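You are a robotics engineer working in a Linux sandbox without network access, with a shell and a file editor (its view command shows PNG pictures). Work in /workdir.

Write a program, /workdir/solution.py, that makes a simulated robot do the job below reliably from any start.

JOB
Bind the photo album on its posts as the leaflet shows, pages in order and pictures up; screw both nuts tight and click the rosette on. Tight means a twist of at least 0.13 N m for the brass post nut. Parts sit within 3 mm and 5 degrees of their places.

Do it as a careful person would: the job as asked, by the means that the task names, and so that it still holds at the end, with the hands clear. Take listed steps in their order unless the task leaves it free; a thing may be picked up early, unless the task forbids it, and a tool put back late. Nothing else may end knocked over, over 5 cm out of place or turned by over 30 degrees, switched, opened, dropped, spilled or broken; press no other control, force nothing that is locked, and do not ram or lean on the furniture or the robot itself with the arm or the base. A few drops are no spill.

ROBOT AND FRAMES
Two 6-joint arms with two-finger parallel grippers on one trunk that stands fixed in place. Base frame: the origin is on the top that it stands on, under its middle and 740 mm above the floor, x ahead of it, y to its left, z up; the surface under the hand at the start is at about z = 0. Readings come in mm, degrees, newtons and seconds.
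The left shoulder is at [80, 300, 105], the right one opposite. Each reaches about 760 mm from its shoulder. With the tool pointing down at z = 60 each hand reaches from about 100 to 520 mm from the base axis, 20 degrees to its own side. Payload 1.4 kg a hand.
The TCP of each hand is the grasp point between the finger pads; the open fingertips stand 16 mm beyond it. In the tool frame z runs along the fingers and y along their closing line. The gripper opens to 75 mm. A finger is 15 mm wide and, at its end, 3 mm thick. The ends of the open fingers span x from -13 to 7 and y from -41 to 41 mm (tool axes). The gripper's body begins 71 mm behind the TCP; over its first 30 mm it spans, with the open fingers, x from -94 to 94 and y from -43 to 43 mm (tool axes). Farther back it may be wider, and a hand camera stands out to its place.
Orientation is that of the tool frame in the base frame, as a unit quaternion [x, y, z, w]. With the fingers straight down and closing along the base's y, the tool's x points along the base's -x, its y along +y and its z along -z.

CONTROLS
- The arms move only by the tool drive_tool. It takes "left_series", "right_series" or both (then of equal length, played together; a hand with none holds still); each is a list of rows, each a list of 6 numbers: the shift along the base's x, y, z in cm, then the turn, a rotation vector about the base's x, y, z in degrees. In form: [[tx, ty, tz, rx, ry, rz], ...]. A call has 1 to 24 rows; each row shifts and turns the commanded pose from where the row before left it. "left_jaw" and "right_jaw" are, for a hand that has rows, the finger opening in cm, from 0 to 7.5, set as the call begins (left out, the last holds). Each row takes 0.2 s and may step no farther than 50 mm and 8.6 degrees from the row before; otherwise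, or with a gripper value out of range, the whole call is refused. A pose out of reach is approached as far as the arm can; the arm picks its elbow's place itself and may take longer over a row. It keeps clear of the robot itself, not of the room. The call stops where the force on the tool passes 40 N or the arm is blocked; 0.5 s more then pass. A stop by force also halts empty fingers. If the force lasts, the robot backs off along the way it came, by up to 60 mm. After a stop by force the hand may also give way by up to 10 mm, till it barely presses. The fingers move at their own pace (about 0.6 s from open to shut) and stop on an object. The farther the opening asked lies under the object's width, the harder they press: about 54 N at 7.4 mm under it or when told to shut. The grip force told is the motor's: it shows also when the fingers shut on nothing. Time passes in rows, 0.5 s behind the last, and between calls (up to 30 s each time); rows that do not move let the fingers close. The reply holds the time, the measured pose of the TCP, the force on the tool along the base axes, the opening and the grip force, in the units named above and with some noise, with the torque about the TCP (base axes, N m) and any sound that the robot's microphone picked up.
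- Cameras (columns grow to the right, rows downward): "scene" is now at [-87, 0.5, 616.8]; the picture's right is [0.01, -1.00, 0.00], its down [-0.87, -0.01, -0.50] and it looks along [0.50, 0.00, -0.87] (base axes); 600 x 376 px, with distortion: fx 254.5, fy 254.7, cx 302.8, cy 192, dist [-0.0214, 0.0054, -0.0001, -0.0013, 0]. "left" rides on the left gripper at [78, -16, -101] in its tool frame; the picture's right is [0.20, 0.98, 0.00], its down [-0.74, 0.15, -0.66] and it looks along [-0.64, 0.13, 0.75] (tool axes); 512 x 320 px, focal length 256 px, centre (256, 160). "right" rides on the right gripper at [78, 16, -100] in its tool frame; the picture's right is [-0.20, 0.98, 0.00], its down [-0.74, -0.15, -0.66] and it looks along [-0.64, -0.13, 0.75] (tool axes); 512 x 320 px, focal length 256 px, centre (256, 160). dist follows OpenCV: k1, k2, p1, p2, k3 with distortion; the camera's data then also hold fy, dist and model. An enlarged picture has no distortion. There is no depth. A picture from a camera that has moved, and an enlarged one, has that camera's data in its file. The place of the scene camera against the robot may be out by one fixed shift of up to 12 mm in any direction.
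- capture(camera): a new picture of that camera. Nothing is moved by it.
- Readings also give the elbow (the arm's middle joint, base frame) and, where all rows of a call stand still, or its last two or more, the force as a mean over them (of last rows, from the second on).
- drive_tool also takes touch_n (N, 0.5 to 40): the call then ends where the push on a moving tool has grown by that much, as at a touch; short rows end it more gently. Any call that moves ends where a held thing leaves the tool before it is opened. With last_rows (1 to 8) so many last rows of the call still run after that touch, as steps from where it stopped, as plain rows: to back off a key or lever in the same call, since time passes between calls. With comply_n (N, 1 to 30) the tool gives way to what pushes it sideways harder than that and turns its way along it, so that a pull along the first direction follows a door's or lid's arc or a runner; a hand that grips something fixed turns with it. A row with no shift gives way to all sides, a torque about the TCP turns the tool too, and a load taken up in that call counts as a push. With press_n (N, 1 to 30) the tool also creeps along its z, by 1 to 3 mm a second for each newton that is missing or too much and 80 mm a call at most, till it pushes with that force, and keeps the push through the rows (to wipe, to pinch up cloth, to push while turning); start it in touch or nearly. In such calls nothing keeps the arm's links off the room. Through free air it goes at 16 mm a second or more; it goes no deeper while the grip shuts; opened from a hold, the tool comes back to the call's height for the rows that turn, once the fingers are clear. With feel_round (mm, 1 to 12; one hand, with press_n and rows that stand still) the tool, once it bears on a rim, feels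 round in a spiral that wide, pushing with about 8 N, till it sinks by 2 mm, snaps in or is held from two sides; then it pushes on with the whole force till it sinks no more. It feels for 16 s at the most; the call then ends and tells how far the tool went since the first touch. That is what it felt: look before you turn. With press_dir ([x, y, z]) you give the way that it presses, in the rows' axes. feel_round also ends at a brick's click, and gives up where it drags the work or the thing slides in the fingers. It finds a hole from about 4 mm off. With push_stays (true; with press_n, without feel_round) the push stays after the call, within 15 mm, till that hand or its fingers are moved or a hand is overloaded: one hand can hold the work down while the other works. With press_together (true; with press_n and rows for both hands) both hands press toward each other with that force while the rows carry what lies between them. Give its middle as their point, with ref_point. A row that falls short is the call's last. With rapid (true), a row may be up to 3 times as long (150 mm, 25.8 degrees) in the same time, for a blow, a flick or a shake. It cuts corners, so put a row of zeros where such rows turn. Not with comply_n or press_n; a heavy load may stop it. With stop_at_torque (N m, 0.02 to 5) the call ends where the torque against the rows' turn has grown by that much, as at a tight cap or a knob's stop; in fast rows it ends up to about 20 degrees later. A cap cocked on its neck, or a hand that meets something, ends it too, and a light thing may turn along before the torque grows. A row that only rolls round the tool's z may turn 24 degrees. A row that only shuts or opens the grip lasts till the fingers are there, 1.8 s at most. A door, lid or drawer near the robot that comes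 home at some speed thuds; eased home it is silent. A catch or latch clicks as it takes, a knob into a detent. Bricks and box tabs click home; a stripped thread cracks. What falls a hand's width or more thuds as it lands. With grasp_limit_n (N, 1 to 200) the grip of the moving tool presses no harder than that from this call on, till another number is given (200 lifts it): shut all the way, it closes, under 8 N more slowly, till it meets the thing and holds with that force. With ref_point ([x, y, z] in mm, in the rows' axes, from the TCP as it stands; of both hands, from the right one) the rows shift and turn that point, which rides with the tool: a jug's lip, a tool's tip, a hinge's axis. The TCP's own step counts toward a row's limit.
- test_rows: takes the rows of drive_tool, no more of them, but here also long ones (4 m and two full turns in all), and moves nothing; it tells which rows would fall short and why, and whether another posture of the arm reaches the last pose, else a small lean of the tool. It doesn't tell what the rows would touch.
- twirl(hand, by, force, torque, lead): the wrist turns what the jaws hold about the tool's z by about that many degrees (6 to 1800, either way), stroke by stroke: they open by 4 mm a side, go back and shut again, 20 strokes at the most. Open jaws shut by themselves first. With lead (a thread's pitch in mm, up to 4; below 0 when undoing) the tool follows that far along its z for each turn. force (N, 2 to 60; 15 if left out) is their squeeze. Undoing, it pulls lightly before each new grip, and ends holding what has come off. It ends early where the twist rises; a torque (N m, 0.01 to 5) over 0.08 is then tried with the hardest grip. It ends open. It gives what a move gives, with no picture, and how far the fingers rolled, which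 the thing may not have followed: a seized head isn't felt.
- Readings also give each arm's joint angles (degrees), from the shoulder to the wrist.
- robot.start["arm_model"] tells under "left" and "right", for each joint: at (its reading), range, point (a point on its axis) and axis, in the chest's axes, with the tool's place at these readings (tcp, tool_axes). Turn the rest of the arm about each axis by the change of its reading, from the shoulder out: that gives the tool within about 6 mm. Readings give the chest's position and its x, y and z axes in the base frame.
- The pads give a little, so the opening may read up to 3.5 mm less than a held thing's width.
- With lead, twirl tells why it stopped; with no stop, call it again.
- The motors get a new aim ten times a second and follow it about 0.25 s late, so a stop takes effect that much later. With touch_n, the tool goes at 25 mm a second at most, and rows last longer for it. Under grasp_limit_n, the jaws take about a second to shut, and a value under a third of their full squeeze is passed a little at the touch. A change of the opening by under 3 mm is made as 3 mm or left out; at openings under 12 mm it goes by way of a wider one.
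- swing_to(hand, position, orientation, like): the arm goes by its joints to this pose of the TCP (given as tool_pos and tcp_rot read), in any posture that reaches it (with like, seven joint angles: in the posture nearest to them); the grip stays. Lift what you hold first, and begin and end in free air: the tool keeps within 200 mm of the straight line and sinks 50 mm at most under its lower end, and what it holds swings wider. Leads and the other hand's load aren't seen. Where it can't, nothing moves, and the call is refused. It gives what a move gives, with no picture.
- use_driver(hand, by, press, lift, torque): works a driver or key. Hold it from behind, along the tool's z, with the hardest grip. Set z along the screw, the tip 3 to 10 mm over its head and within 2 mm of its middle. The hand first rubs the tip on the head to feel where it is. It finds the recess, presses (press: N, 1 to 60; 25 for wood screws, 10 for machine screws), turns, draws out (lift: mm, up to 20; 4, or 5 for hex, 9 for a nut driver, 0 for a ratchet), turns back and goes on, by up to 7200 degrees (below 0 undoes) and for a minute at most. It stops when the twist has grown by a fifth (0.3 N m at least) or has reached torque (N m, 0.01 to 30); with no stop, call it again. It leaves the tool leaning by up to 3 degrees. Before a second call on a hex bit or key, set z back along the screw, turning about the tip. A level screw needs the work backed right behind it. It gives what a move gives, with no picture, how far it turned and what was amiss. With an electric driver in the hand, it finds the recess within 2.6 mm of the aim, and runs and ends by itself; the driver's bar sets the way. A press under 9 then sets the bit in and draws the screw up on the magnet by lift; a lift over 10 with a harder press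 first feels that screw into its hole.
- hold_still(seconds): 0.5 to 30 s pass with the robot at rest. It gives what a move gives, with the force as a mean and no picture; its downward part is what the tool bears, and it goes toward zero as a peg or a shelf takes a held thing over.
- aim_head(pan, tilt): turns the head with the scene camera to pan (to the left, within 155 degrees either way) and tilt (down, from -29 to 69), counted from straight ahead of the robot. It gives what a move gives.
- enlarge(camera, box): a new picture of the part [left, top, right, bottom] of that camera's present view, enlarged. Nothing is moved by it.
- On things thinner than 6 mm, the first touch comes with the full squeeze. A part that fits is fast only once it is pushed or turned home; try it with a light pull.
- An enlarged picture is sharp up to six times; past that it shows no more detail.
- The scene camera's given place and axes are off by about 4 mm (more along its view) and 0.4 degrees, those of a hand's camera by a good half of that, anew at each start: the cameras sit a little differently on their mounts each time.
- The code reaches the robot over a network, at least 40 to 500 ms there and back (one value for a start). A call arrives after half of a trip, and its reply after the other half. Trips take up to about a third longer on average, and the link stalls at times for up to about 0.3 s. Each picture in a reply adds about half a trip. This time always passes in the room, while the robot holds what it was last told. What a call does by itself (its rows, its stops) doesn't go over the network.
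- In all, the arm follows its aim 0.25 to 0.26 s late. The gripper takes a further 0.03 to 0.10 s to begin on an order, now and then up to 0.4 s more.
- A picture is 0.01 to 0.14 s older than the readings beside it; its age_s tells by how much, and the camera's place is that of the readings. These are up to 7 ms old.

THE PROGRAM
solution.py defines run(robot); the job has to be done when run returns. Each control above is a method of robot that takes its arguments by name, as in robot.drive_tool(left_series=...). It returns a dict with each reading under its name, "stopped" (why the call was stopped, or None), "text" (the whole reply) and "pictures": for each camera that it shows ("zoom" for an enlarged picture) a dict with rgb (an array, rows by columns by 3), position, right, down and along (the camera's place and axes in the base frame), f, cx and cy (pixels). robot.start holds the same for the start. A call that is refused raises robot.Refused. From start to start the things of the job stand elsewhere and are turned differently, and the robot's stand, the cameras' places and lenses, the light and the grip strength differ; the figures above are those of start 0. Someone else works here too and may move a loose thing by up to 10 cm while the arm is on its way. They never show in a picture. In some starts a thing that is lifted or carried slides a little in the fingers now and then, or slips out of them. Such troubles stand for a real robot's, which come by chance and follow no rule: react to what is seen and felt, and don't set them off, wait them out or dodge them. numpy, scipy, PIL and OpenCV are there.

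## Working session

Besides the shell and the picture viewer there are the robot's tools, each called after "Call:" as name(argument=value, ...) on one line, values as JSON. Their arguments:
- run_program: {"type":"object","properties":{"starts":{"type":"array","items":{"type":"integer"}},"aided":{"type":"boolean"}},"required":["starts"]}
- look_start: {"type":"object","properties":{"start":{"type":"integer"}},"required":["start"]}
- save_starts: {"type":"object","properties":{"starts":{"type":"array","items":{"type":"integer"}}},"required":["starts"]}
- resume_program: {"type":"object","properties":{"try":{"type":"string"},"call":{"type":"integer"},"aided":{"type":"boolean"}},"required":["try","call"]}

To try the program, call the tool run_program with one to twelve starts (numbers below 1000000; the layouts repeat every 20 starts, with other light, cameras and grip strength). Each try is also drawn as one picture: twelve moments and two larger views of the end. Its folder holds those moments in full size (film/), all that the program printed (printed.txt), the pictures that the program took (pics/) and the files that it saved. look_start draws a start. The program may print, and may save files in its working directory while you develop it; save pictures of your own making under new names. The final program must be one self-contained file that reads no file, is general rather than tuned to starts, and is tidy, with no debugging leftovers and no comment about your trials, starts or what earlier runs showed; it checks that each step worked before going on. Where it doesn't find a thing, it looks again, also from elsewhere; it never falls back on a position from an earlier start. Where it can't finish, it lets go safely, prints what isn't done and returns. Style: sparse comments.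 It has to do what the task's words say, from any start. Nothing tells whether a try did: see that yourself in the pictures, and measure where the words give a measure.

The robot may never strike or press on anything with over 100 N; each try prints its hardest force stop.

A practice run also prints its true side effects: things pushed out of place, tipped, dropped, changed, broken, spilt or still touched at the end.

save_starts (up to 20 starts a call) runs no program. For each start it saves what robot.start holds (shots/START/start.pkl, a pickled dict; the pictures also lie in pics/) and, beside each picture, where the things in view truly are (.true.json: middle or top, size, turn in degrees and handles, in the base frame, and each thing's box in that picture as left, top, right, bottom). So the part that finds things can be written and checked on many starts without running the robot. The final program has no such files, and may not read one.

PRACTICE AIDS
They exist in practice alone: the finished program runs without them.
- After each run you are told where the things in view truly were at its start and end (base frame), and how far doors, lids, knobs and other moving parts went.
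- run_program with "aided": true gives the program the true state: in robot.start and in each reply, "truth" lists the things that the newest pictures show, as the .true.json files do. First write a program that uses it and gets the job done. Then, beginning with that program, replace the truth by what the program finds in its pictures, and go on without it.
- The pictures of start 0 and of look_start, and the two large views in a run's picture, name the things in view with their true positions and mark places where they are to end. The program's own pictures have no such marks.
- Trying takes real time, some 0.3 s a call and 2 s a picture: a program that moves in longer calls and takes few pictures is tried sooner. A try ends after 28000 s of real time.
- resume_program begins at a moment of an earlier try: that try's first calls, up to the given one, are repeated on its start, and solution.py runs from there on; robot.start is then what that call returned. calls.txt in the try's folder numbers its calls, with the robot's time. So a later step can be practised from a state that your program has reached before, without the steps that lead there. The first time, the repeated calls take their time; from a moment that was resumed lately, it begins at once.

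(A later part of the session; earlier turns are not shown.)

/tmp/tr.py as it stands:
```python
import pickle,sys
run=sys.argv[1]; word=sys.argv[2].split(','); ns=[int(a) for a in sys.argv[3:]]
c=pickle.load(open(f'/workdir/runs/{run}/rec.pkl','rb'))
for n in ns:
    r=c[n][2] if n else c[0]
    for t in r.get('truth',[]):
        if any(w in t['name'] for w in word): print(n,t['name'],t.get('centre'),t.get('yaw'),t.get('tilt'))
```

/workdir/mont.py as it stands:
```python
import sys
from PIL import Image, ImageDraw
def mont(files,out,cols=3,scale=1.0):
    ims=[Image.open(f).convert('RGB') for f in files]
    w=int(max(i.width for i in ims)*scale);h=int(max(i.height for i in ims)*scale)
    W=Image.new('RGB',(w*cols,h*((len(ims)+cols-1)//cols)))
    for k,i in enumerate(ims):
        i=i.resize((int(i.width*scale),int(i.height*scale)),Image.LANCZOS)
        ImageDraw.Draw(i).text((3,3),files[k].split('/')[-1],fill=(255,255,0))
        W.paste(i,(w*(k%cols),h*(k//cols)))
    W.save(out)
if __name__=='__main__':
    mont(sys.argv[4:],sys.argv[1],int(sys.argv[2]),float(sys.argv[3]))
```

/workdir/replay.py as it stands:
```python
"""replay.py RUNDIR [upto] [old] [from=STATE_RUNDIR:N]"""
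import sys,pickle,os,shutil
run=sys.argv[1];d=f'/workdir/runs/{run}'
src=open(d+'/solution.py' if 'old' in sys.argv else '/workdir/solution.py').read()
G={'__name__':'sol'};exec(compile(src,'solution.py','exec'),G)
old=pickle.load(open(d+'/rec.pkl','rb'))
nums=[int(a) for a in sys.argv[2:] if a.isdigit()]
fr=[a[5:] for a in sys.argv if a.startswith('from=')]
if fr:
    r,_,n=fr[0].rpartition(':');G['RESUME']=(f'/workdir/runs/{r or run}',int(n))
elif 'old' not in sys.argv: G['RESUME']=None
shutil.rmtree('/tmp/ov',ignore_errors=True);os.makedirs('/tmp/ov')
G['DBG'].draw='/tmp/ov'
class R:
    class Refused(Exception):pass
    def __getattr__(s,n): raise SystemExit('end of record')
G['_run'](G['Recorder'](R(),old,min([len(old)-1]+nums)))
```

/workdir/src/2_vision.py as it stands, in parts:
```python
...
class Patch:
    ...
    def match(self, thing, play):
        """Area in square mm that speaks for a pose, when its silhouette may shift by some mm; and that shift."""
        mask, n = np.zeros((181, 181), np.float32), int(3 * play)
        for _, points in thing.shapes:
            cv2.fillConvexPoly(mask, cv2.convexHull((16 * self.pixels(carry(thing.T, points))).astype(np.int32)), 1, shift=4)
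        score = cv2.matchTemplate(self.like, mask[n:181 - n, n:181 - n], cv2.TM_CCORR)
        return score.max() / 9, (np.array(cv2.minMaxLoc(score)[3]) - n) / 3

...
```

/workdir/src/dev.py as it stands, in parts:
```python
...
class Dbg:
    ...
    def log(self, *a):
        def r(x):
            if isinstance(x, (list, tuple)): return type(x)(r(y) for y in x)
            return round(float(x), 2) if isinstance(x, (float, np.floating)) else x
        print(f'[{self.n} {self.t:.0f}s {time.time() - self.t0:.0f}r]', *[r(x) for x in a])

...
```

View /tmp/m.png

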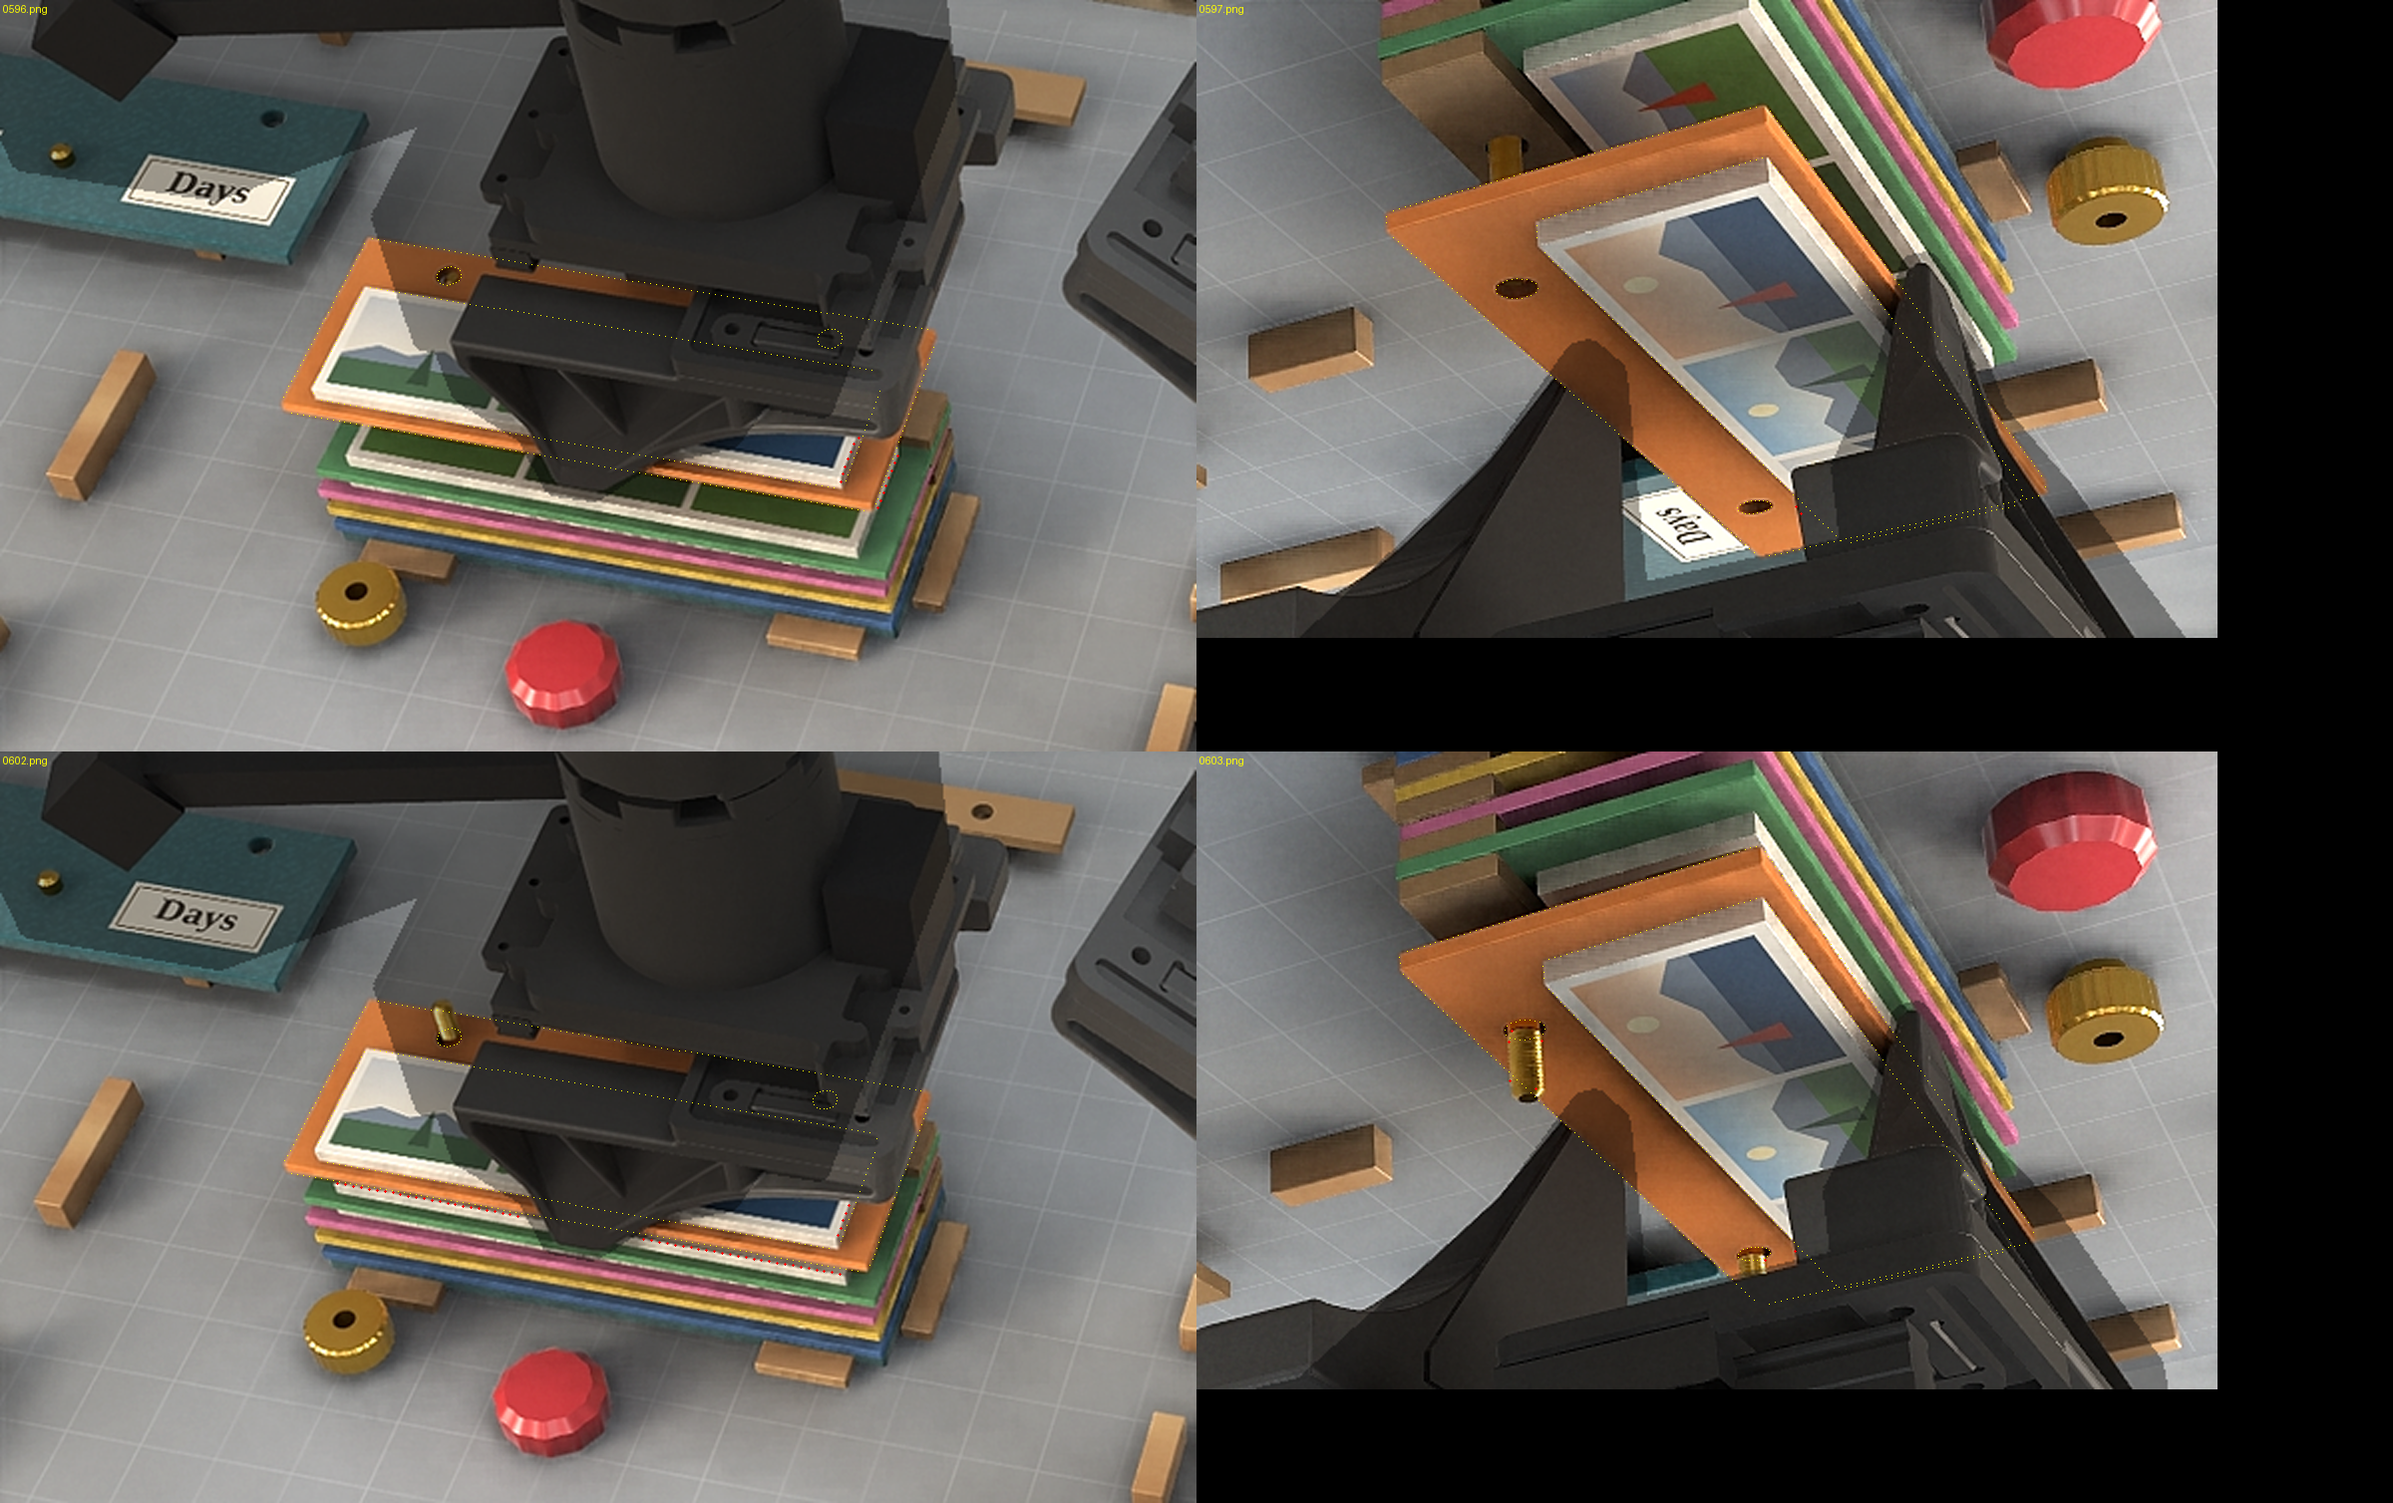

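```bash
cd /workdir && for s in 40 50 57 42 45 47 49 52; do echo "== $s"; grep -E "track|miss \[|^Trouble" runs/041_start$s/log.txt | grep -v "cam " | grep -B4 "does not go on the posts" | sed -E 's/ sd \[.*//; s/\[([0-9]+) [0-9]+s [0-9]+r\]/\1/' | cut -c1-130 | awk '/^--/{next} {print}' | grep -v "^--" | awk '{a[NR]=$0} /Trouble/{print a[NR-4]; print a[NR-1]; print $0}' | head -18; done
```

```text
== 40
621 miss [  0.1   -1.27 -12.06   0.24  -1.27 -12.28] 0.28 [ 1.4 -0.6 10.4] sent -14.0 floor -14.0 
630    track [ 0.17  0.04 -0.12 -0.03 -0.32  0.07] [(21, 0.16), (75, 0.57)]
Trouble with the spacer part: the spacer part does not go on the posts.
660 miss [  0.76   0.64 -11.3    0.34   0.64 -11.27] 0.03 [0.2 0.5 6. ] sent -14.0 floor -14.0 CAUGHT
669    track [-0.5  -0.41 -0.33 -0.07 -0.06 -0.08] [(25, 0.19), (93, 0.7)]
Trouble with the spacer part: the spacer part does not go on the posts.
== 50
204 miss [ -0.01   1.13 -16.85   0.41   1.04 -12.73] 2.38 [-2.6 -0.5  2.4] sent -17.0 floor -33.54 
213    track [ 0.47  0.04  0.12  2.11 -0.02 -0.31] [(31, 0.3), (88, 0.79)]
Trouble with the spacer part: the spacer part does not go on the posts.
600 miss [-0.1   0.45 -6.38 -0.49  0.44 -6.26] 0.09 [-0.5 -0.2  0.7] sent -6.32 floor -14.0 
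609    track [-0.    0.34 -0.41 -0.02 -0.21 -0.03] [(62, 0.33), (226, 0.88)]
Trouble with the orange part: the orange part does not go on the posts.
637 miss [-0.66 -0.22 -8.27 -0.89 -0.22 -8.3 ] 0.03 [-1.7  0.6  0. ] sent -8.29 floor -14.0 
646    track [-0.24 -0.7   0.23 -0.07 -0.33 -0.21] [(63, 0.34), (230, 0.89)]
Trouble with the orange part: the orange part does not go on the posts.
680 miss [ -0.55   0.99 -12.37  -0.51   0.99 -11.67] 0.53 [ 0.1 -1.1  2.8] sent -12.02 floor -14.0 
689    track [-0.01 -0.    0.07  0.53 -0.13 -0.06] [(61, 0.33), (234, 0.9)]
Trouble with the orange part: the orange part does not go on the posts.
765 miss [  0.03   0.22 -16.27   0.03   0.1  -11.26] 2.87 [-1.5 -2.4  2.4] sent -12.91 floor -14.0 
774    track [-0.   -0.1  -0.24  0.76  0.09 -0.15] [(65, 0.34), (238, 0.88)]
Trouble with the orange part: the orange part does not go on the posts.
826 miss [ -0.85   1.03 -15.56  -0.76   0.96 -11.75] 2.18 [-1.1 -1.2  5. ] sent -14.0 floor -14.0 
835    track [-0.2  -0.47  0.07  1.06 -0.13 -0.07] [(67, 0.33), (243, 0.86)]
Trouble with the orange part: the orange part does not go on the posts.
== 57
318    track [-0.14  0.2  -0.74  0.1   0.25  0.08] [(135, 0.88), (146, 0.82)]
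321 miss [ -0.55  -0.88 -14.72  -0.46  -0.88 -15.07] 0.33 [2.7 2.3 0.6] sent -14.89 floor -30.63 
Trouble with the spacer part: the spacer part does not go on the posts.
387 miss [-0.65  0.33 37.7  -1.52  0.33 37.52] 0.44 [-4.5 -4.9 -2.7] sent 34.13 floor -29.71 CAUGHT
396    track [ 0.35 -0.36 -0.18 -0.05  1.07 -0.02] [(64, 0.38), (137, 0.73)]
Trouble with the spacer part: the spacer part does not go on the posts.
610 miss [-5.    3.07 18.37  0.03  2.92 16.28] 1.66 [-4.4 -4.5 -1.3] sent 17.33 floor -20.25 
619    track [-1.22  0.75  0.8  -2.05  2.01 -1.03] [(146, 0.92), (73, 0.37)]
Trouble with the spacer part: the spacer part does not go on the posts.
== 42
117 miss [-6.02  3.06 18.62 -0.6   2.87 15.6 ] 2.69 [-6.2 -5.7 -3.3] sent 17.11 floor -33.0 
126    track [-1.11  0.72  0.2  -1.19  1.6  -0.61] [(155, 0.94), (68, 0.34)]
Trouble with the spacer part: the spacer part does not go on the posts.
479 miss [-5.5   3.91 19.09 -1.45  3.82 18.27] 1.81 [-5.3 -5.6 -2.1] sent 18.68 floor -19.98 
488    track [-3.17  1.39  1.64 -2.39  2.64 -1.88] [(155, 0.93), (68, 0.33)]
Trouble with the spacer part: the spacer part does not go on the posts.
== 45
589 miss [  0.45  -0.64 -11.96   0.34  -0.64 -12.12] 0.2 [ 2.1 -0.6 10.4] sent -14.0 floor -14.0 
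598    track [-0.27 -0.19  0.12 -0.04  0.31 -0.04] [(40, 0.28), (78, 0.57)]
Trouble with the spacer part: the spacer part does not go on the posts.
== 47
326 miss [-7.56  4.08 19.23 -0.04  3.77 17.05] 2.41 [-3.9 -3.6 -1.4] sent 18.14 floor -24.94 
335    track [-1.02  1.69 -0.3  -0.45  1.46  0.59] [(143, 0.95), (72, 0.39)]
Trouble with the spacer part: the spacer part does not go on the posts.
== 49
533 miss [ 0.13  0.68 -9.85  0.46  0.68 -9.16] 0.48 [ 1.9 -0.8  2. ] sent -9.5 floor -15.63 
542    track [-0.09 -0.55  0.28  0.05 -0.25 -0.26] [(82, 0.39), (236, 0.81)]
Trouble with the orange part: the orange part does not go on the posts.
569 miss [0.25 0.6  1.43 0.14 0.6  1.99] 0.33 [ 1.3 -0.2 -1.3] sent 3.82 floor -15.71 
578    track [-0.16 -0.12  0.08 -0.02 -0.07 -0.15] [(60, 0.29), (277, 0.94)]
Trouble with the orange part: the orange part does not go on the posts.
616 miss [-0.08  0.38 -9.35  0.21  0.38 -9.15] 0.13 [ 0.5 -0.7 -1.1] sent -7.51 floor -14.81 
625    track [-0.03 -0.18  0.08 -0.08 -0.03  0.09] [(73, 0.35), (222, 0.76)]
Trouble with the orange part: the orange part does not go on the posts.
== 52
511    track [-0.57 -0.6  -0.21  0.03 -0.13  0.05] [(85, 0.54), (110, 0.79)]
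514 miss [ 0.07 -0.25  2.99  0.15 -0.25  3.31] 0.25 [-3.6  1.1 -0.9] sent 2.54 floor -17.69 
Trouble with the spacer part: the spacer part does not go on the posts.
761    track [-0.04  0.69  1.09  0.08 -0.15 -0.05] [(191, 0.91), (169, 0.66)]
764 miss [ -0.53  -0.39 -10.81  -0.83  -0.39 -10.95] 0.43 [-0.8 -0.1  1.4] sent -7.5 floor -14.0 
Trouble with the cover part: the cover part does not go on the posts.
```

```bash
cd /workdir && cat > /tmp/ov.sh <<'E'
#!/bin/bash
# ov.sh RUN n1 n2 ... : overlays of the fits at these calls into /tmp/keep
cd /workdir; run=$1; shift; last=${@: -1}
from=$(ls runs/$run | grep -oP 'state\K[0-9]+' | sort -n | awk -v n=$1 '$1<n{m=$1} END{print m}')
timeout 500 python3 replay.py $run $last $OLD from=$run:$from >/tmp/ov.log 2>&1
mkdir -p /tmp/keep; for n in "$@"; do cp /tmp/ov/$(printf %04d $n).png /tmp/keep/${run}_$n.png; done
E
chmod +x /tmp/ov.sh; /tmp/ov.sh 041_start40 623 624; /tmp/ov.sh 041_start42 119 120; /tmp/ov.sh 041_start45 591 592; python3 mont.py /tmp/m.png 2 0.65 /tmp/keep/041_start40_62[34].png /tmp/keep/041_start42_1*.png /tmp/keep/041_start45_59*.png
```

```text
(no output)
```

View /tmp/m.png

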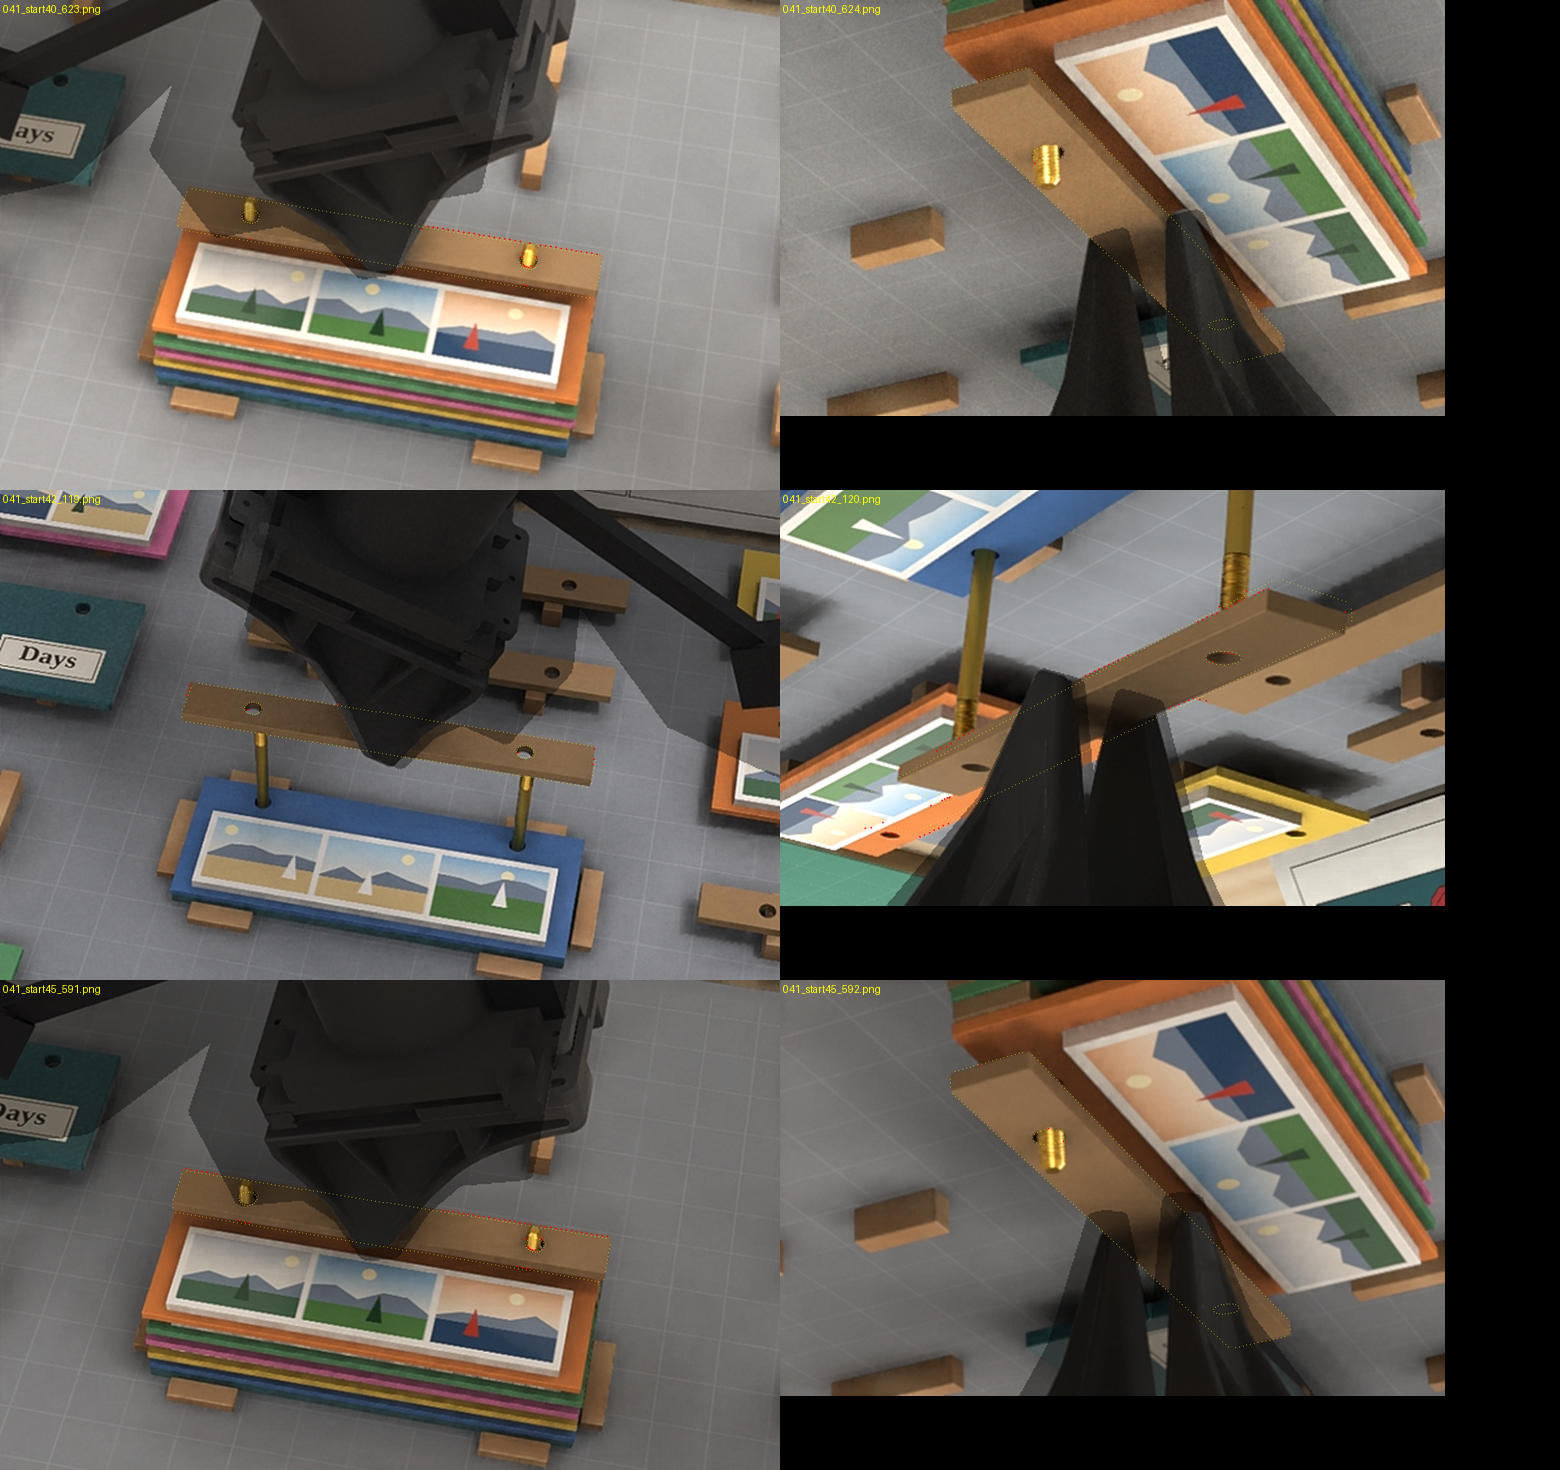

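```bash
cd /workdir && cat > /tmp/ms.sh <<'E'
#!/bin/bash
# ms.sh RUN lo hi [pattern]
grep -E "^\[[0-9]+ " /workdir/runs/$1/log.txt | grep -E "${4:-miss \[}" | grep -v " cam " | sed -E 's/ sd \[.*//; s/^\[([0-9]+) [0-9]+s [0-9]+r\]/\1/; s/ +/ /g' | awk -v a=$2 -v b=$3 '$1>=a && $1<=b' | cut -c1-${5:-150}
E
chmod +x /tmp/ms.sh; /tmp/ms.sh 041_start57 215 322 | tail -32; echo; /tmp/ms.sh 041_start52 390 515 | tail -42
```

```text
228 miss [ 0.29 0.93 -4.68 0.57 0.93 -4.55] 0.16 [1.9 2.4 1.3] sent -7.33 floor -30.55 CAUGHT
231 miss [ 0.13 1.37 2.11 -0.01 1.37 2.32] 0.72 [-3. -3.4 -2.3] sent -0.62 floor -30.26 CAUGHT
234 miss [-1.22 -1.24 5.27 -1.32 -1.24 5.2 ] 0.3 [3.8 3.9 0.9] sent 6.21 floor -31.08 
237 miss [-0.07 -0.2 6.05 -0.12 -0.2 6.33] 0.18 [ 0.5 1.5 -0.1] sent 3.48 floor -30.53 CAUGHT
240 miss [ 1.26 0.36 12.46 1.37 0.36 12.96] 0.78 [-3.8 -3.9 -1.6] sent 10.19 floor -30.32 CAUGHT
243 miss [ 0.45 0.16 19.28 0.49 0.16 19.24] 0.76 [-0.4 -0.3 0.4] sent 16.71 floor -30.34 CAUGHT
246 miss [-0.8 0.28 26.91 -1.01 0.28 26.64] 0.31 [-3.4 -4.7 -1.6] sent 23.26 floor -30.41 CAUGHT
249 miss [-0.24 0.83 33.99 -0.38 0.83 33.99] 0.29 [-3.4 -3.2 -2.1] sent 30.78 floor -30.25 CAUGHT
252 miss [-0.39 0.05 42.14 -0.43 0.05 41.99] 0.23 [-3.1 -4.2 -2.2] sent 37.99 floor -30.19 CAUGHT
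255 miss [-0.25 0.3 50. -0.27 0.3 49.93] 0.49 [-2.9 -3.4 -1.6] sent 46.07 floor -30.28 CAUGHT
258 miss [ 0.12 0.6 57.05 0.03 0.6 57.64] 0.36 [-1.6 -1.5 0. ] sent 53.97 floor -30.07 CAUGHT
261 miss [-0.95 -0.73 56.31 -1.04 -0.73 56.28] 0.12 [ 2.6 2.6 -0.7] sent 61.35 floor -30.7 
264 miss [-1.83 -2.61 4.46 -1.76 -2.61 4.02] 0.67 [2.4 2.8 1.4] sent 4.24 floor -31.1 
267 miss [ 1.76 -0.56 8.27 2.09 -0.56 8.57] 0.79 [-2.7 -3.4 -1.8] sent 6.0 floor -30.47 
270 miss [1.79 0.38 6.49 1.93 0.38 6.62] 0.24 [-2.3 -1. -0.4] sent 3.58 floor -30.46 CAUGHT
273 miss [ 0.28 0.13 14.4 0.41 0.13 14.4 ] 0.23 [-4.3 -4.4 -1.6] sent 10.56 floor -30.34 CAUGHT
276 miss [-0.91 -1.22 19.79 -0.9 -1.22 19.6 ] 0.47 [-2.5 -2.7 -1.5] sent 18.4 floor -30.72 
279 miss [-1.27 0.76 8.79 -1.57 0.76 8.53] 0.92 [-0.3 -0.1 1.1] sent 8.66 floor -30.43 
282 miss [-0.06 0.4 -0.89 -0.15 0.4 -1.11] 0.37 [ 0.4 1.1 -1. ] sent -1.0 floor -31.37 
285 miss [-0.14 0.2 -6.27 -0.25 0.2 -6.58] 0.64 [3.9 4.6 0.9] sent -6.42 floor -31.17 
288 miss [ -0.06 -0.13 -11.73 0.03 -0.17 -14.59] 1.64 [2.9 2.9 3.5] sent -17.0 floor -30.13 CAUGHT
291 miss [ 0.08 -0.6 -8.43 -0.11 -0.6 -9.39] 0.86 [-0.1 -0.3 -1.3] sent -9.16 floor -30.58 
294 miss [ 0.99 0.55 -5.92 0.71 0.55 -5.8 ] 0.35 [-0.1 0.2 0.1] sent -9.16 floor -30.21 CAUGHT
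297 miss [ 0.68 0.38 -0.39 0.52 0.38 -0.33] 0.07 [-2.1 -2.8 -2.4] sent -1.86 floor -30.47 
300 miss [ 0.13 -0.89 1.01 0.02 -0.89 0.67] 0.23 [-1. 0.2 -2.4] sent 1.0 floor -30.57 
303 miss [1.33 0.5 4.77 1.19 0.5 5.09] 0.37 [-4. -3.8 -1.6] sent 2.66 floor -29.91 
306 miss [-1.4 -1.24 1.58 -1. -1.25 1.16] 0.42 [1.6 1.5 0.6] sent 0.23 floor -30.29 
309 miss [-0.9 -0.13 2.94 -0.58 -0.13 3.06] 0.35 [-2. -2.4 -0.5] sent 1.36 floor -30.57 
312 miss [0.23 0.38 2.75 0.31 0.38 3.11] 0.24 [-3.2 -3. -1.1] sent 0.86 floor -30.13 
315 miss [-0.2 -0.38 -2.39 -0.05 -0.38 -2.57] 0.22 [2.3 2.3 2. ] sent -2.48 floor -30.46 
318 miss [-0.55 -1.11 -9.51 -0.56 -1.12 -9.94] 0.28 [3.6 4.3 1. ] sent -9.72 floor -31.17 
321 miss [ -0.55 -0.88 -14.72 -0.46 -0.88 -15.07] 0.33 [2.7 2.3 0.6] sent -14.89 floor -30.63 

397 miss [-0.74 -2.61 19.21 0.53 -2.65 16.84] 1.42 [-1.6 1.2 0.2] sent 18.02 floor -16.6 
400 miss [-0.83 0.74 7.81 -1.11 0.74 7.62] 0.32 [0.3 0.9 1.5] sent 7.71 floor -16.68 
403 miss [-0.45 1.01 0.61 -1. 1.01 0.63] 0.25 [ 2. -0.8 -0.1] sent 0.62 floor -16.76 
406 miss [1.52 0.06 2.92 0.93 0.06 2.7 ] 0.29 [-1.5 1.4 -0.3] sent 2.5 floor -16.59 
409 miss [ 1.45 -0.01 3.08 0.84 -0.02 3.08] 0.35 [-2.6 2.6 -0.8] sent 2.19 floor -16.57 
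412 miss [-0.4 0.78 1.23 -0.45 0.77 1.93] 0.54 [ 2.8 -1.5 1.3] sent 1.61 floor -17.37 
415 miss [-0.3 1.01 -0.8 -0.4 1.01 -1.16] 0.39 [0.5 0.3 4.3] sent -4.0 floor -16.68 CAUGHT
418 miss [ 1.48 -0.59 3.26 1.28 -0.59 3.12] 0.29 [-3.1 3.5 -1. ] sent 3.02 floor -16.84 
421 miss [ 0.28 -0.53 2.25 0.4 -0.53 2.31] 0.06 [ 1.6 -1.1 0.5] sent 2.33 floor -17.09 
424 miss [-1.17 0.66 -0.57 -1.06 0.66 -0.63] 0.03 [ 2.5 -2.4 7.2] sent -4.0 floor -16.49 CAUGHT
427 miss [ 0.89 -0.77 4.55 0.79 -0.77 4.39] 0.33 [-2.9 2. -0.9] sent 3.4 floor -17.08 
430 miss [-0.65 -0.1 1.92 -0.66 -0.1 2.1 ] 0.3 [0.5 0.8 0.8] sent 1.43 floor -16.93 
433 miss [-0.86 0.09 -0.62 -0.94 0.09 -0.58] 0.31 [-0.5 -0.6 5.2] sent -4.0 floor -16.55 CAUGHT
436 miss [ 0.57 -0.92 3.09 0.7 -0.92 2.71] 0.37 [-2.4 1.9 -1.4] sent 3.4 floor -16.54 
439 miss [-0. -0.48 2.34 0.2 -0.48 2.08] 0.3 [ 1.3 -1.3 1.3] sent 2.99 floor -17.23 
442 miss [-1.32 0.64 -0.78 -1.2 0.64 -0.71] 0.05 [ 2.9 -2. 7.3] sent -4.0 floor -16.9 CAUGHT
445 miss [ 0.97 -0.8 3.01 0.91 -0.8 2.97] 0.36 [-1.5 1.4 -0.5] sent 3.25 floor -17.21 
448 miss [ 0.93 -0.64 3.09 0.89 -0.64 3.44] 0.2 [-1.7 1. -1.1] sent 2.76 floor -17.22 
451 miss [0.17 0.18 2.02 0.12 0.18 2.48] 0.33 [ 0.9 -1.2 1.5] sent 2.0 floor -17.4 
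454 miss [-0.94 1.27 -0.91 -1.14 1.27 -0.82] 0.14 [-1.4 -0.2 6.2] sent -4.0 floor -16.57 CAUGHT
457 miss [0.67 0.18 3.03 0.3 0.18 2.98] 0.14 [-3. 1.7 -1.2] sent 3.13 floor -17.37 
460 miss [-0.26 0.91 -1. -0.44 0.91 -1.04] 0.14 [ 2.1 -1.1 6.9] sent -4.0 floor -17.03 CAUGHT
463 miss [0.88 0.07 1.87 1.01 0.06 1.26] 0.35 [-1.9 1.3 -1.6] sent 2.98 floor -17.56 
466 miss [-0.07 0.33 3.51 0.13 0.32 3.39] 0.08 [ 1.5 -1.3 1.1] sent 3.91 floor -17.42 
469 miss [-0.45 0.27 -1.12 -0. 0.27 -1.61] 0.29 [ 3.2 -2.2 7.3] sent -4.0 floor -17.17 CAUGHT
472 miss [ 0.58 -1.18 2.32 0.63 -1.18 1.99] 0.19 [-2.9 2. -1.7] sent 2.63 floor -17.25 
475 miss [ 0.07 -0.83 2.29 0.06 -0.83 2.16] 0.07 [-1.4 1.5 -0.4] sent 2.98 floor -17.67 
478 miss [-0.28 -0.54 1.89 -0.29 -0.54 1.82] 0.15 [ 2.1 -1.3 0.6] sent 3.25 floor -17.76 
481 miss [-0.38 -0.36 1.92 -0.48 -0.36 1.91] 0.3 [ 0. 0.2 -1.1] sent 3.89 floor -17.8 
484 miss [-1.17 0.42 -1.25 -1.24 0.42 -1.17] 0.13 [ 3.4 -2.6 8. ] sent -4.0 floor -17.23 CAUGHT
487 miss [ 0.64 -0.9 2.73 0.49 -0.9 2.54] 0.42 [-1.5 1.1 -1.5] sent 2.79 floor -17.58 
490 miss [0.44 0.06 2.92 0.1 0.06 3.12] 0.15 [-3.3 2.1 -0.6] sent 2.66 floor -17.67 
493 miss [-0.28 0.9 -1.28 -0.63 0.9 -1.15] 0.28 [ 1.5 -2.6 7.4] sent -4.0 floor -17.03 CAUGHT
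496 miss [0.72 0.37 1.11 0.42 0.36 1.05] 0.15 [-1.2 1.1 -1. ] sent 2.78 floor -17.86 
499 miss [0.52 0.45 2.5 0.42 0.45 2.44] 0.06 [ 0. 0.1 -1.3] sent 4.2 floor -18.26 
502 miss [0.58 0.41 2.66 0.48 0.41 2.6 ] 0.06 [ 0. 0.1 -1.3] sent 4.23 floor -18.2 
505 miss [-0.5 0.35 2.69 -0.36 0.35 2.73] 0.02 [ 3.1 -1.6 0.4] sent 4.1 floor -17.99 
508 miss [-1.72 0.35 -1.38 -1.3 0.35 -1.31] 0.41 [ 2.6 -1.7 7.6] sent -4.0 floor -17.27 CAUGHT
511 miss [ 1.16 -1.36 2.69 1.24 -1.36 2.54] 0.36 [-3.2 2.2 -0.7] sent 2.66 floor -17.46 
514 miss [ 0.07 -0.25 2.99 0.15 -0.25 3.31] 0.25 [-3.6 1.1 -0.9] sent 2.54 floor -17.69 
```

```bash
cd /workdir && cat > /tmp/st.py <<'E'
import re,sys,glob,numpy as np
tot=[];
for f in sorted(glob.glob(f'runs/{sys.argv[1]}_start*/log.txt')):
    seqs=[];cur=None
    for l in open(f):
        if re.match(r'\[\d+ \d+s \d+r\] grips',l): who=l.split()[4][:2]+l.split()[5][0]
        if re.match(r'\[\d+ \d+s \d+r\] posts \[.* top',l): cur=[who if 'who' in dir() else '?',''];seqs.append(cur)
        m=re.match(r'\[\d+ \d+s \d+r\] miss \[([^\]]*)\]',l)
        if m and cur is not None:
            v=np.array(m.group(1).split(),float); z=max(v[2],v[5])
            cur[1]+= ('A' if z>0.5 else 'T' if z>-2.5 else 'm' if z>-10.5 else 'S' if z>-13 else 'L') if 'CAUGHT' in l else '.'
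    print(f.split('/')[1][4:],' '.join(a+':'+re.sub(r'\.+',lambda m:str(len(m.group())),b) for a,b in seqs if b))
E
python3 /tmp/st.py 041
```

```text
start40 bll:8 spr:5mA4S8 yer:10 spr:2AAAAAAA5S pil:10 spr:6L grl:8 spl:8 orr:5m3SmA7 spl:4S11 spl:5S col:5A11
start41 
start42 bll:9 spr:1 spr:4SmA5m5A6T3S yer:8 spr:5L pil:9 spr:1 spr:6AA8 grl:4S7 spl:11 orr:2AAA9 spl:9 col:4m3m2m3S2m4S
start45 bll:4L spr:13 yer:5Sm1mAA5Sm8L spr:5L pil:7 spr:7 grl:8 spl:9 orr:6 spl:22 spl:7 col:6m3m4
start46 bll:8S6 spl:4S3S7 yer:5L spl:10 pil:6S3S5 spl:7 grl:4S3S4 spl:4S3 orl:4S3S3 spl:9 col:8m3
start47 bll:13 spr:4AAAA3TAAA4AA6S5 yer:8S2S2S5 spr:1 spr:6A5SmA8SmAAAA9 pil:4S8 spr:8 grl:9S5 spl:4L orr:11 spl:8 col:6
start49 bll:4S3L spl:8 yer:6L spl:4S3S20L pil:9 spl:4S2S1S3 grl:7 spl:6 orl:8 orl:5 orl:5S2 orl:12 spl:9 col:9m4
start50 bll:10 spl:5S2S6S7 spl:5T10 yel:7 spl:8 pil:9 spl:9 grl:8 spl:5S4 orl:6 orl:5 orl:6 orl:11S4S4 orl:7T4 orl:6S2m1m1
start52 bll:7 spr:10 yer:6L spr:10 pil:9 spr:8 grl:9 spl:6T2T2T2T3T1T2T4T2T4T2 spl:7 orr:5 spl:6 col:7S22S7S1 col:10
start54 bll:11 spl:7 yer:2A5S3m1TA4TAAA5S2S spl:7S4 pil:5S3S4 spl:5T5S7 grl:8 spl:6L orl:5S1S3S2S1S spl:7 col:9m3S2S4S2S
start57 bll:9 spr:8 yer:8 spr:6S1mA1AAAAAAAA3AA4S1m9 spr:6Sm5AAAAA spr:6SmA5mAAAAAA10 pil:5S4 spr:1 spr:9 grl:8S3 spl:5S2 orr:5 spl:5 col:9
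start58 bll:7 spl:7S2S5 yer:7 spl:5S4 pil:4S3S7 spl:4S3S1S
```

```bash
cd /workdir && /tmp/ms.sh 041_start58 330 480 "miss \[|tamp|hanging.*\[\([0-9]{2,3}, 0\.[4-9]|grips" 170 | head -50; grep -n "Trouble" runs/041_start58/log.txt | head -2
```

```text
346 miss [ 0.86 -1.89 18.93 2.33 -1.9 18.2 ] 0.42 [-2.5 1.1 -1.9] sent 18.56 floor -22.36 
349 miss [-1.6 -0.12 5.33 -1.01 -0.12 5.11] 0.84 [ 0.7 -0.1 2.4] sent 5.22 floor -23.28 
352 miss [-0.29 -0.27 1.65 -0.36 -0.27 1.38] 0.41 [0.3 0.5 0.2] sent 2.5 floor -23.54 
355 miss [ 0.55 0.03 -4.6 0.25 0.03 -4.73] 0.21 [ 1.5 -0.4 0.4] sent -4.66 floor -23.96 
358 miss [ 0.17 -0.27 -12.79 -0.22 -0.27 -12.24] 0.38 [ 2.6 -1.2 11.4] sent -17.0 floor -22.31 CAUGHT
361 miss [ 0.7 -0.19 -8.98 0.66 -0.19 -9.42] 0.25 [-2.1 -0.4 -0.4] sent -8.51 floor -23.93 
364 miss [ 0.81 0.19 -9.28 0.8 0.19 -9.76] 0.28 [ 1.6 -0.9 1.2] sent -8.51 floor -24.36 
367 miss [ 0.6 -0.2 -9.11 0.02 -0.2 -8.58] 0.43 [-2.5 0.7 -0.9] sent -8.51 floor -23.63 
370 miss [ 0.2 -0.2 -12.93 -0.24 -0.2 -12.29] 0.37 [ 2.3 -0.7 10.4] sent -17.0 floor -22.78 CAUGHT
373 miss [ -0.27 -0.06 -10.19 0.19 -0.06 -10.47] 0.36 [-0.6 0.4 -1.8] sent -8.61 floor -24.09 
376 miss [ -0.2 -0.15 -13.1 -0.02 -0.15 -12.51] 0.34 [-0.1 -0.9 8.3] sent -17.0 floor -23.09 CAUGHT
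382 hanging 18.0 [ 0.32 -0.15 21.1 0.06 -0.84 -0.11] [(182, 0.92), (128, 0.87)]
387 tamp [-0.67 -0.73 -4.13 -0.35 0.09 -0.11] [1.1 0. 4.9]
391 hanging 18.0 [ 0.49 -0.07 21.19 0.08 -0.31 -0.01] [(185, 0.94), (130, 0.88)]
397 tamp [-0.33 -0.33 -3.31 -0.53 -0.21 0.11] [-2.7 0.8 3.4]
401 hanging 18.0 [ 0.83 0.15 21.16 0.07 -0.35 0.04] [(183, 0.93), (129, 0.88)]
405 tamp [-1.06 -0.6 -3.59 -0.2 0.22 -0.07] [-0.1 0.5 5.5]
409 hanging 18.0 [ 0.82 0.03 21.28 0.07 0.4 0.07] [(182, 0.93), (127, 0.86)]
413 tamp [-0.87 -0.58 -4.08 -0.09 0.18 0.11] [-2.1 0.5 5.1]
427 hanging 18.0 [ 0.35 -0.15 21.86 0.04 0.39 0.04] [(180, 0.92), (131, 0.89)]
433 tamp [-0.63 -0.36 -3.73 -0.44 -0.12 0.36] [-1. 0.2 3.4]
437 hanging 18.0 [ 0.64 -0.08 21.36 0.04 -0.04 -0.1 ] [(185, 0.94), (134, 0.9)]
442 tamp [-0.73 -0.96 -3.64 -0.59 0.09 -0.05] [-2.5 0.2 4.1]
446 hanging 18.0 [ 0.69 0.01 21.37 0.05 0.37 -0.13] [(184, 0.94), (131, 0.89)]
451 tamp [-1.21 -0.81 -3.42 -0.29 -0.07 -0.04] [-2.1 1.3 3.7]
455 hanging 18.0 [ 0.84 0.06 21.3 0.05 0.11 -0.17] [(185, 0.94), (130, 0.88)]
459 tamp [-1.76 0.09 -3.56 0.08 -0.01 -0.19] [-1.9 1.2 5.7]
473 hanging 18.0 [ 0.4 -0.17 22.02 0.02 -0.34 -0.2 ] [(184, 0.93), (128, 0.86)]
479 tamp [-1.05 -0.82 -3.79 -0.42 0.22 0.21] [2. 0. 5.4]
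317:Trouble with the spacer part: the spacer part sticks on the posts.
326:    raise Trouble(f'the {kind} part sticks on the posts')
```

```bash
cd /workdir && /tmp/ms.sh 041_start40 585 760 "miss \[|tamp|hanging.*\[\([0-9]{2,3}, 0\.[4-9]|grips|posts \[|set down|astray|gripped|TROUBLE" 170 | tail -42; python3 /tmp/tr.py 041_start40 "blue" 580 640 675 690 700 760 | cut -c1-200
```

```text
594 miss [ 0.43 -0.31 -8.93 0.5 -0.31 -8.68] 0.15 [-1.1 0.1 -1.4] sent -7.36 floor -14.0 
597 miss [ -0.59 0.06 -11.76 -0.41 0.06 -11.64] 0.58 [1.9 0.4 8.3] sent -11.7 floor -14.0 
600 miss [ -0.34 -0.18 -11.47 -0.33 -0.19 -12.31] 0.49 [-1.8 1.6 11. ] sent -14.0 floor -14.0 
603 miss [ -0.22 -0.51 -11.69 -0.24 -0.51 -12.18] 0.51 [-3.7 2.5 9.4] sent -14.0 floor -14.0 
606 miss [ -0.09 -0.76 -11.74 -0.24 -0.76 -12.23] 0.88 [1.7 1. 9.8] sent -14.0 floor -14.0 
609 miss [ -0.23 -1.16 -11.91 -0.16 -1.16 -11.97] 0.55 [ 1.1 0.5 11.2] sent -14.0 floor -14.0 
612 miss [ -0.12 -1.23 -11.98 -0.07 -1.23 -11.91] 0.2 [-2.1 2.1 8.3] sent -14.0 floor -14.0 
615 miss [ 0.01 -1.16 -11.99 0.03 -1.16 -12. ] 0.39 [-3.8 0.9 8.5] sent -14.0 floor -14.0 
618 miss [ 0.08 -1.25 -12.06 0.08 -1.25 -12.12] 0.13 [ 1. -0.1 10.3] sent -14.0 floor -14.0 
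621 miss [ 0.1 -1.27 -12.06 0.24 -1.27 -12.28] 0.28 [ 1.4 -0.6 10.4] sent -14.0 floor -14.0 
631 TROUBLE Traceback (most recent call last):
642 posts [344.26 79.09 9. ] -0.26 [(28, 0.97), (32, 0.91)] top [ 0.58 0.26 33.59 0.02 0.07 -0.05] [(381, 0.91), (336, 0.86)]
645 miss [-3.6 -3.47 17.18 -2.69 -3.48 16.65] 0.56 [-3.6 1.8 -1. ] sent 16.91 floor -14.0 
648 miss [-0.46 -0.49 5.61 -0.5 -0.49 5.68] 0.16 [ 1.5 -0.8 1.6] sent 5.64 floor -14.0 
651 miss [ 0.23 0.64 2.41 -0.18 0.64 2.65] 0.14 [-1.9 1. 0.4] sent 2.53 floor -14.0 
654 miss [ 1. 0.36 -3.12 0.66 0.36 -3.02] 0.15 [1.2 0. 1.3] sent -3.07 floor -14.0 
657 miss [ 0.46 0.69 -9.11 0.16 0.69 -8.87] 0.28 [ 0.3 -1.1 1. ] sent -8.99 floor -14.0 
660 miss [ 0.76 0.64 -11.3 0.34 0.64 -11.27] 0.03 [0.2 0.5 6. ] sent -14.0 floor -14.0 CAUGHT
670 TROUBLE Traceback (most recent call last):
676 set down [-1.06 0.61 -1.28 0. -0.04 -0.16] [ 5.9 -1.5 3.5]
689 hanging 0.0 [ 0.54 -0.07 -2.32 -0.33 8.8 -0.24] [(97, 0.46), (89, 0.61)]
689 grips cover left -8.37 [-0. 1.75 14. ] 90.0 0.0 75
697 gripped cover 55.1 [ 0.3 -0.8 0.1]
703 posts [344.48 78.94 9. ] -0.16 [(28, 0.97), (32, 0.94)] top [ 0.57 0.08 32.64 0.16 -0.29 -0.01] [(113, 0.54), (95, 0.51)]
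706 miss [-1.27 -2.1 15.43 -0.6 -2.11 14.12] 1.36 [-3.1 2.7 -1.2] sent 14.78 floor -14.0 
709 miss [-0.75 -2.35 6.14 -0.38 -2.35 6.21] 0.29 [-2.4 2.7 -0.9] sent 6.17 floor -14.0 
712 miss [0.77 0.65 5.46 0.13 0.64 5.49] 0.14 [-1.1 1.1 -1. ] sent 6.0 floor -14.0 
715 miss [-0.18 1.48 2.57 -0.48 1.47 2.87] 0.2 [ 0.9 -0.7 0.4] sent 3.03 floor -14.0 
718 miss [0.7 0.77 2.81 0.38 0.77 2.94] 0.08 [-4. 2.4 -1. ] sent 2.81 floor -14.0 
721 miss [ 1.15 0.12 1.3 0.68 0.08 -1.8 ] 1.79 [ 0.8 -0.7 7.2] sent -4.0 floor -14.0 CAUGHT
724 miss [ 0.33 -1.98 3.21 0.63 -1.99 1.76] 0.85 [-1. 1.9 -1.5] sent 3.75 floor -14.0 
727 miss [-0.1 -1.6 6.52 0.42 -1.61 6.04] 0.51 [-3. 2.3 -2. ] sent 7.26 floor -14.0 
730 miss [-2.06 1.31 1.6 -1.95 1.3 2.22] 0.61 [ 1.2 -0.7 -0.5] sent 1.91 floor -14.0 
733 miss [ 0.62 -0.13 6.33 0.57 -0.13 6.54] 0.46 [ 3.1 -2.6 0.4] sent 6.0 floor -14.0 
736 miss [-0.67 0.89 2.2 -0.7 0.88 2.65] 0.34 [ 2.6 -2. 0.6] sent 2.43 floor -14.0 
739 miss [-0.27 -1.29 3.71 -0.15 -1.29 3.16] 0.35 [ 1. -1.2 0.9] sent 2.5 floor -14.0 
742 miss [-0.11 -0.93 2.48 -0.22 -0.93 2.22] 0.17 [-2.7 2.5 -0.7] sent 1.57 floor -14.0 
745 miss [-0.57 -0.05 -2.09 -0.57 -0.05 -2.06] 0.16 [ 0.4 -0.3 0.8] sent -2.08 floor -14.0 
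748 miss [-0.53 0.49 -8.48 -0.45 0.49 -8.61] 0.44 [ 0.2 -0.6 1.9] sent -8.54 floor -14.0 
751 miss [ 0.42 0.43 -12.77 0.13 0.43 -12.2 ] 0.41 [-0.3 -0.8 1.2] sent -12.48 floor -14.0 
754 miss [ 0.48 0.48 -13.9 0.31 0.48 -13.83] 0.07 [ 1.8 -2.8 3.7] sent -14.0 floor -14.0 
759 hanging 0.0 [-0.74 0.6 1.26 0.12 -0.71 -0.03] [(331, 0.89), (176, 0.63)]
580 blue album page [350.0, 88.0, 17.0] -90.0 0
640 blue album page [351.0, 88.0, 17.0] -90.0 0
675 blue album page [351.0, 88.0, 17.0] -90.0 0
690 blue album page [351.0, 88.0, 17.0] -90.0 0
700 blue album page [351.0, 88.0, 17.0] -90.0 0
760 blue album page [351.0, 88.0, 17.0] -90.0 0
```

View /workdir/runs/041_start40/film.png

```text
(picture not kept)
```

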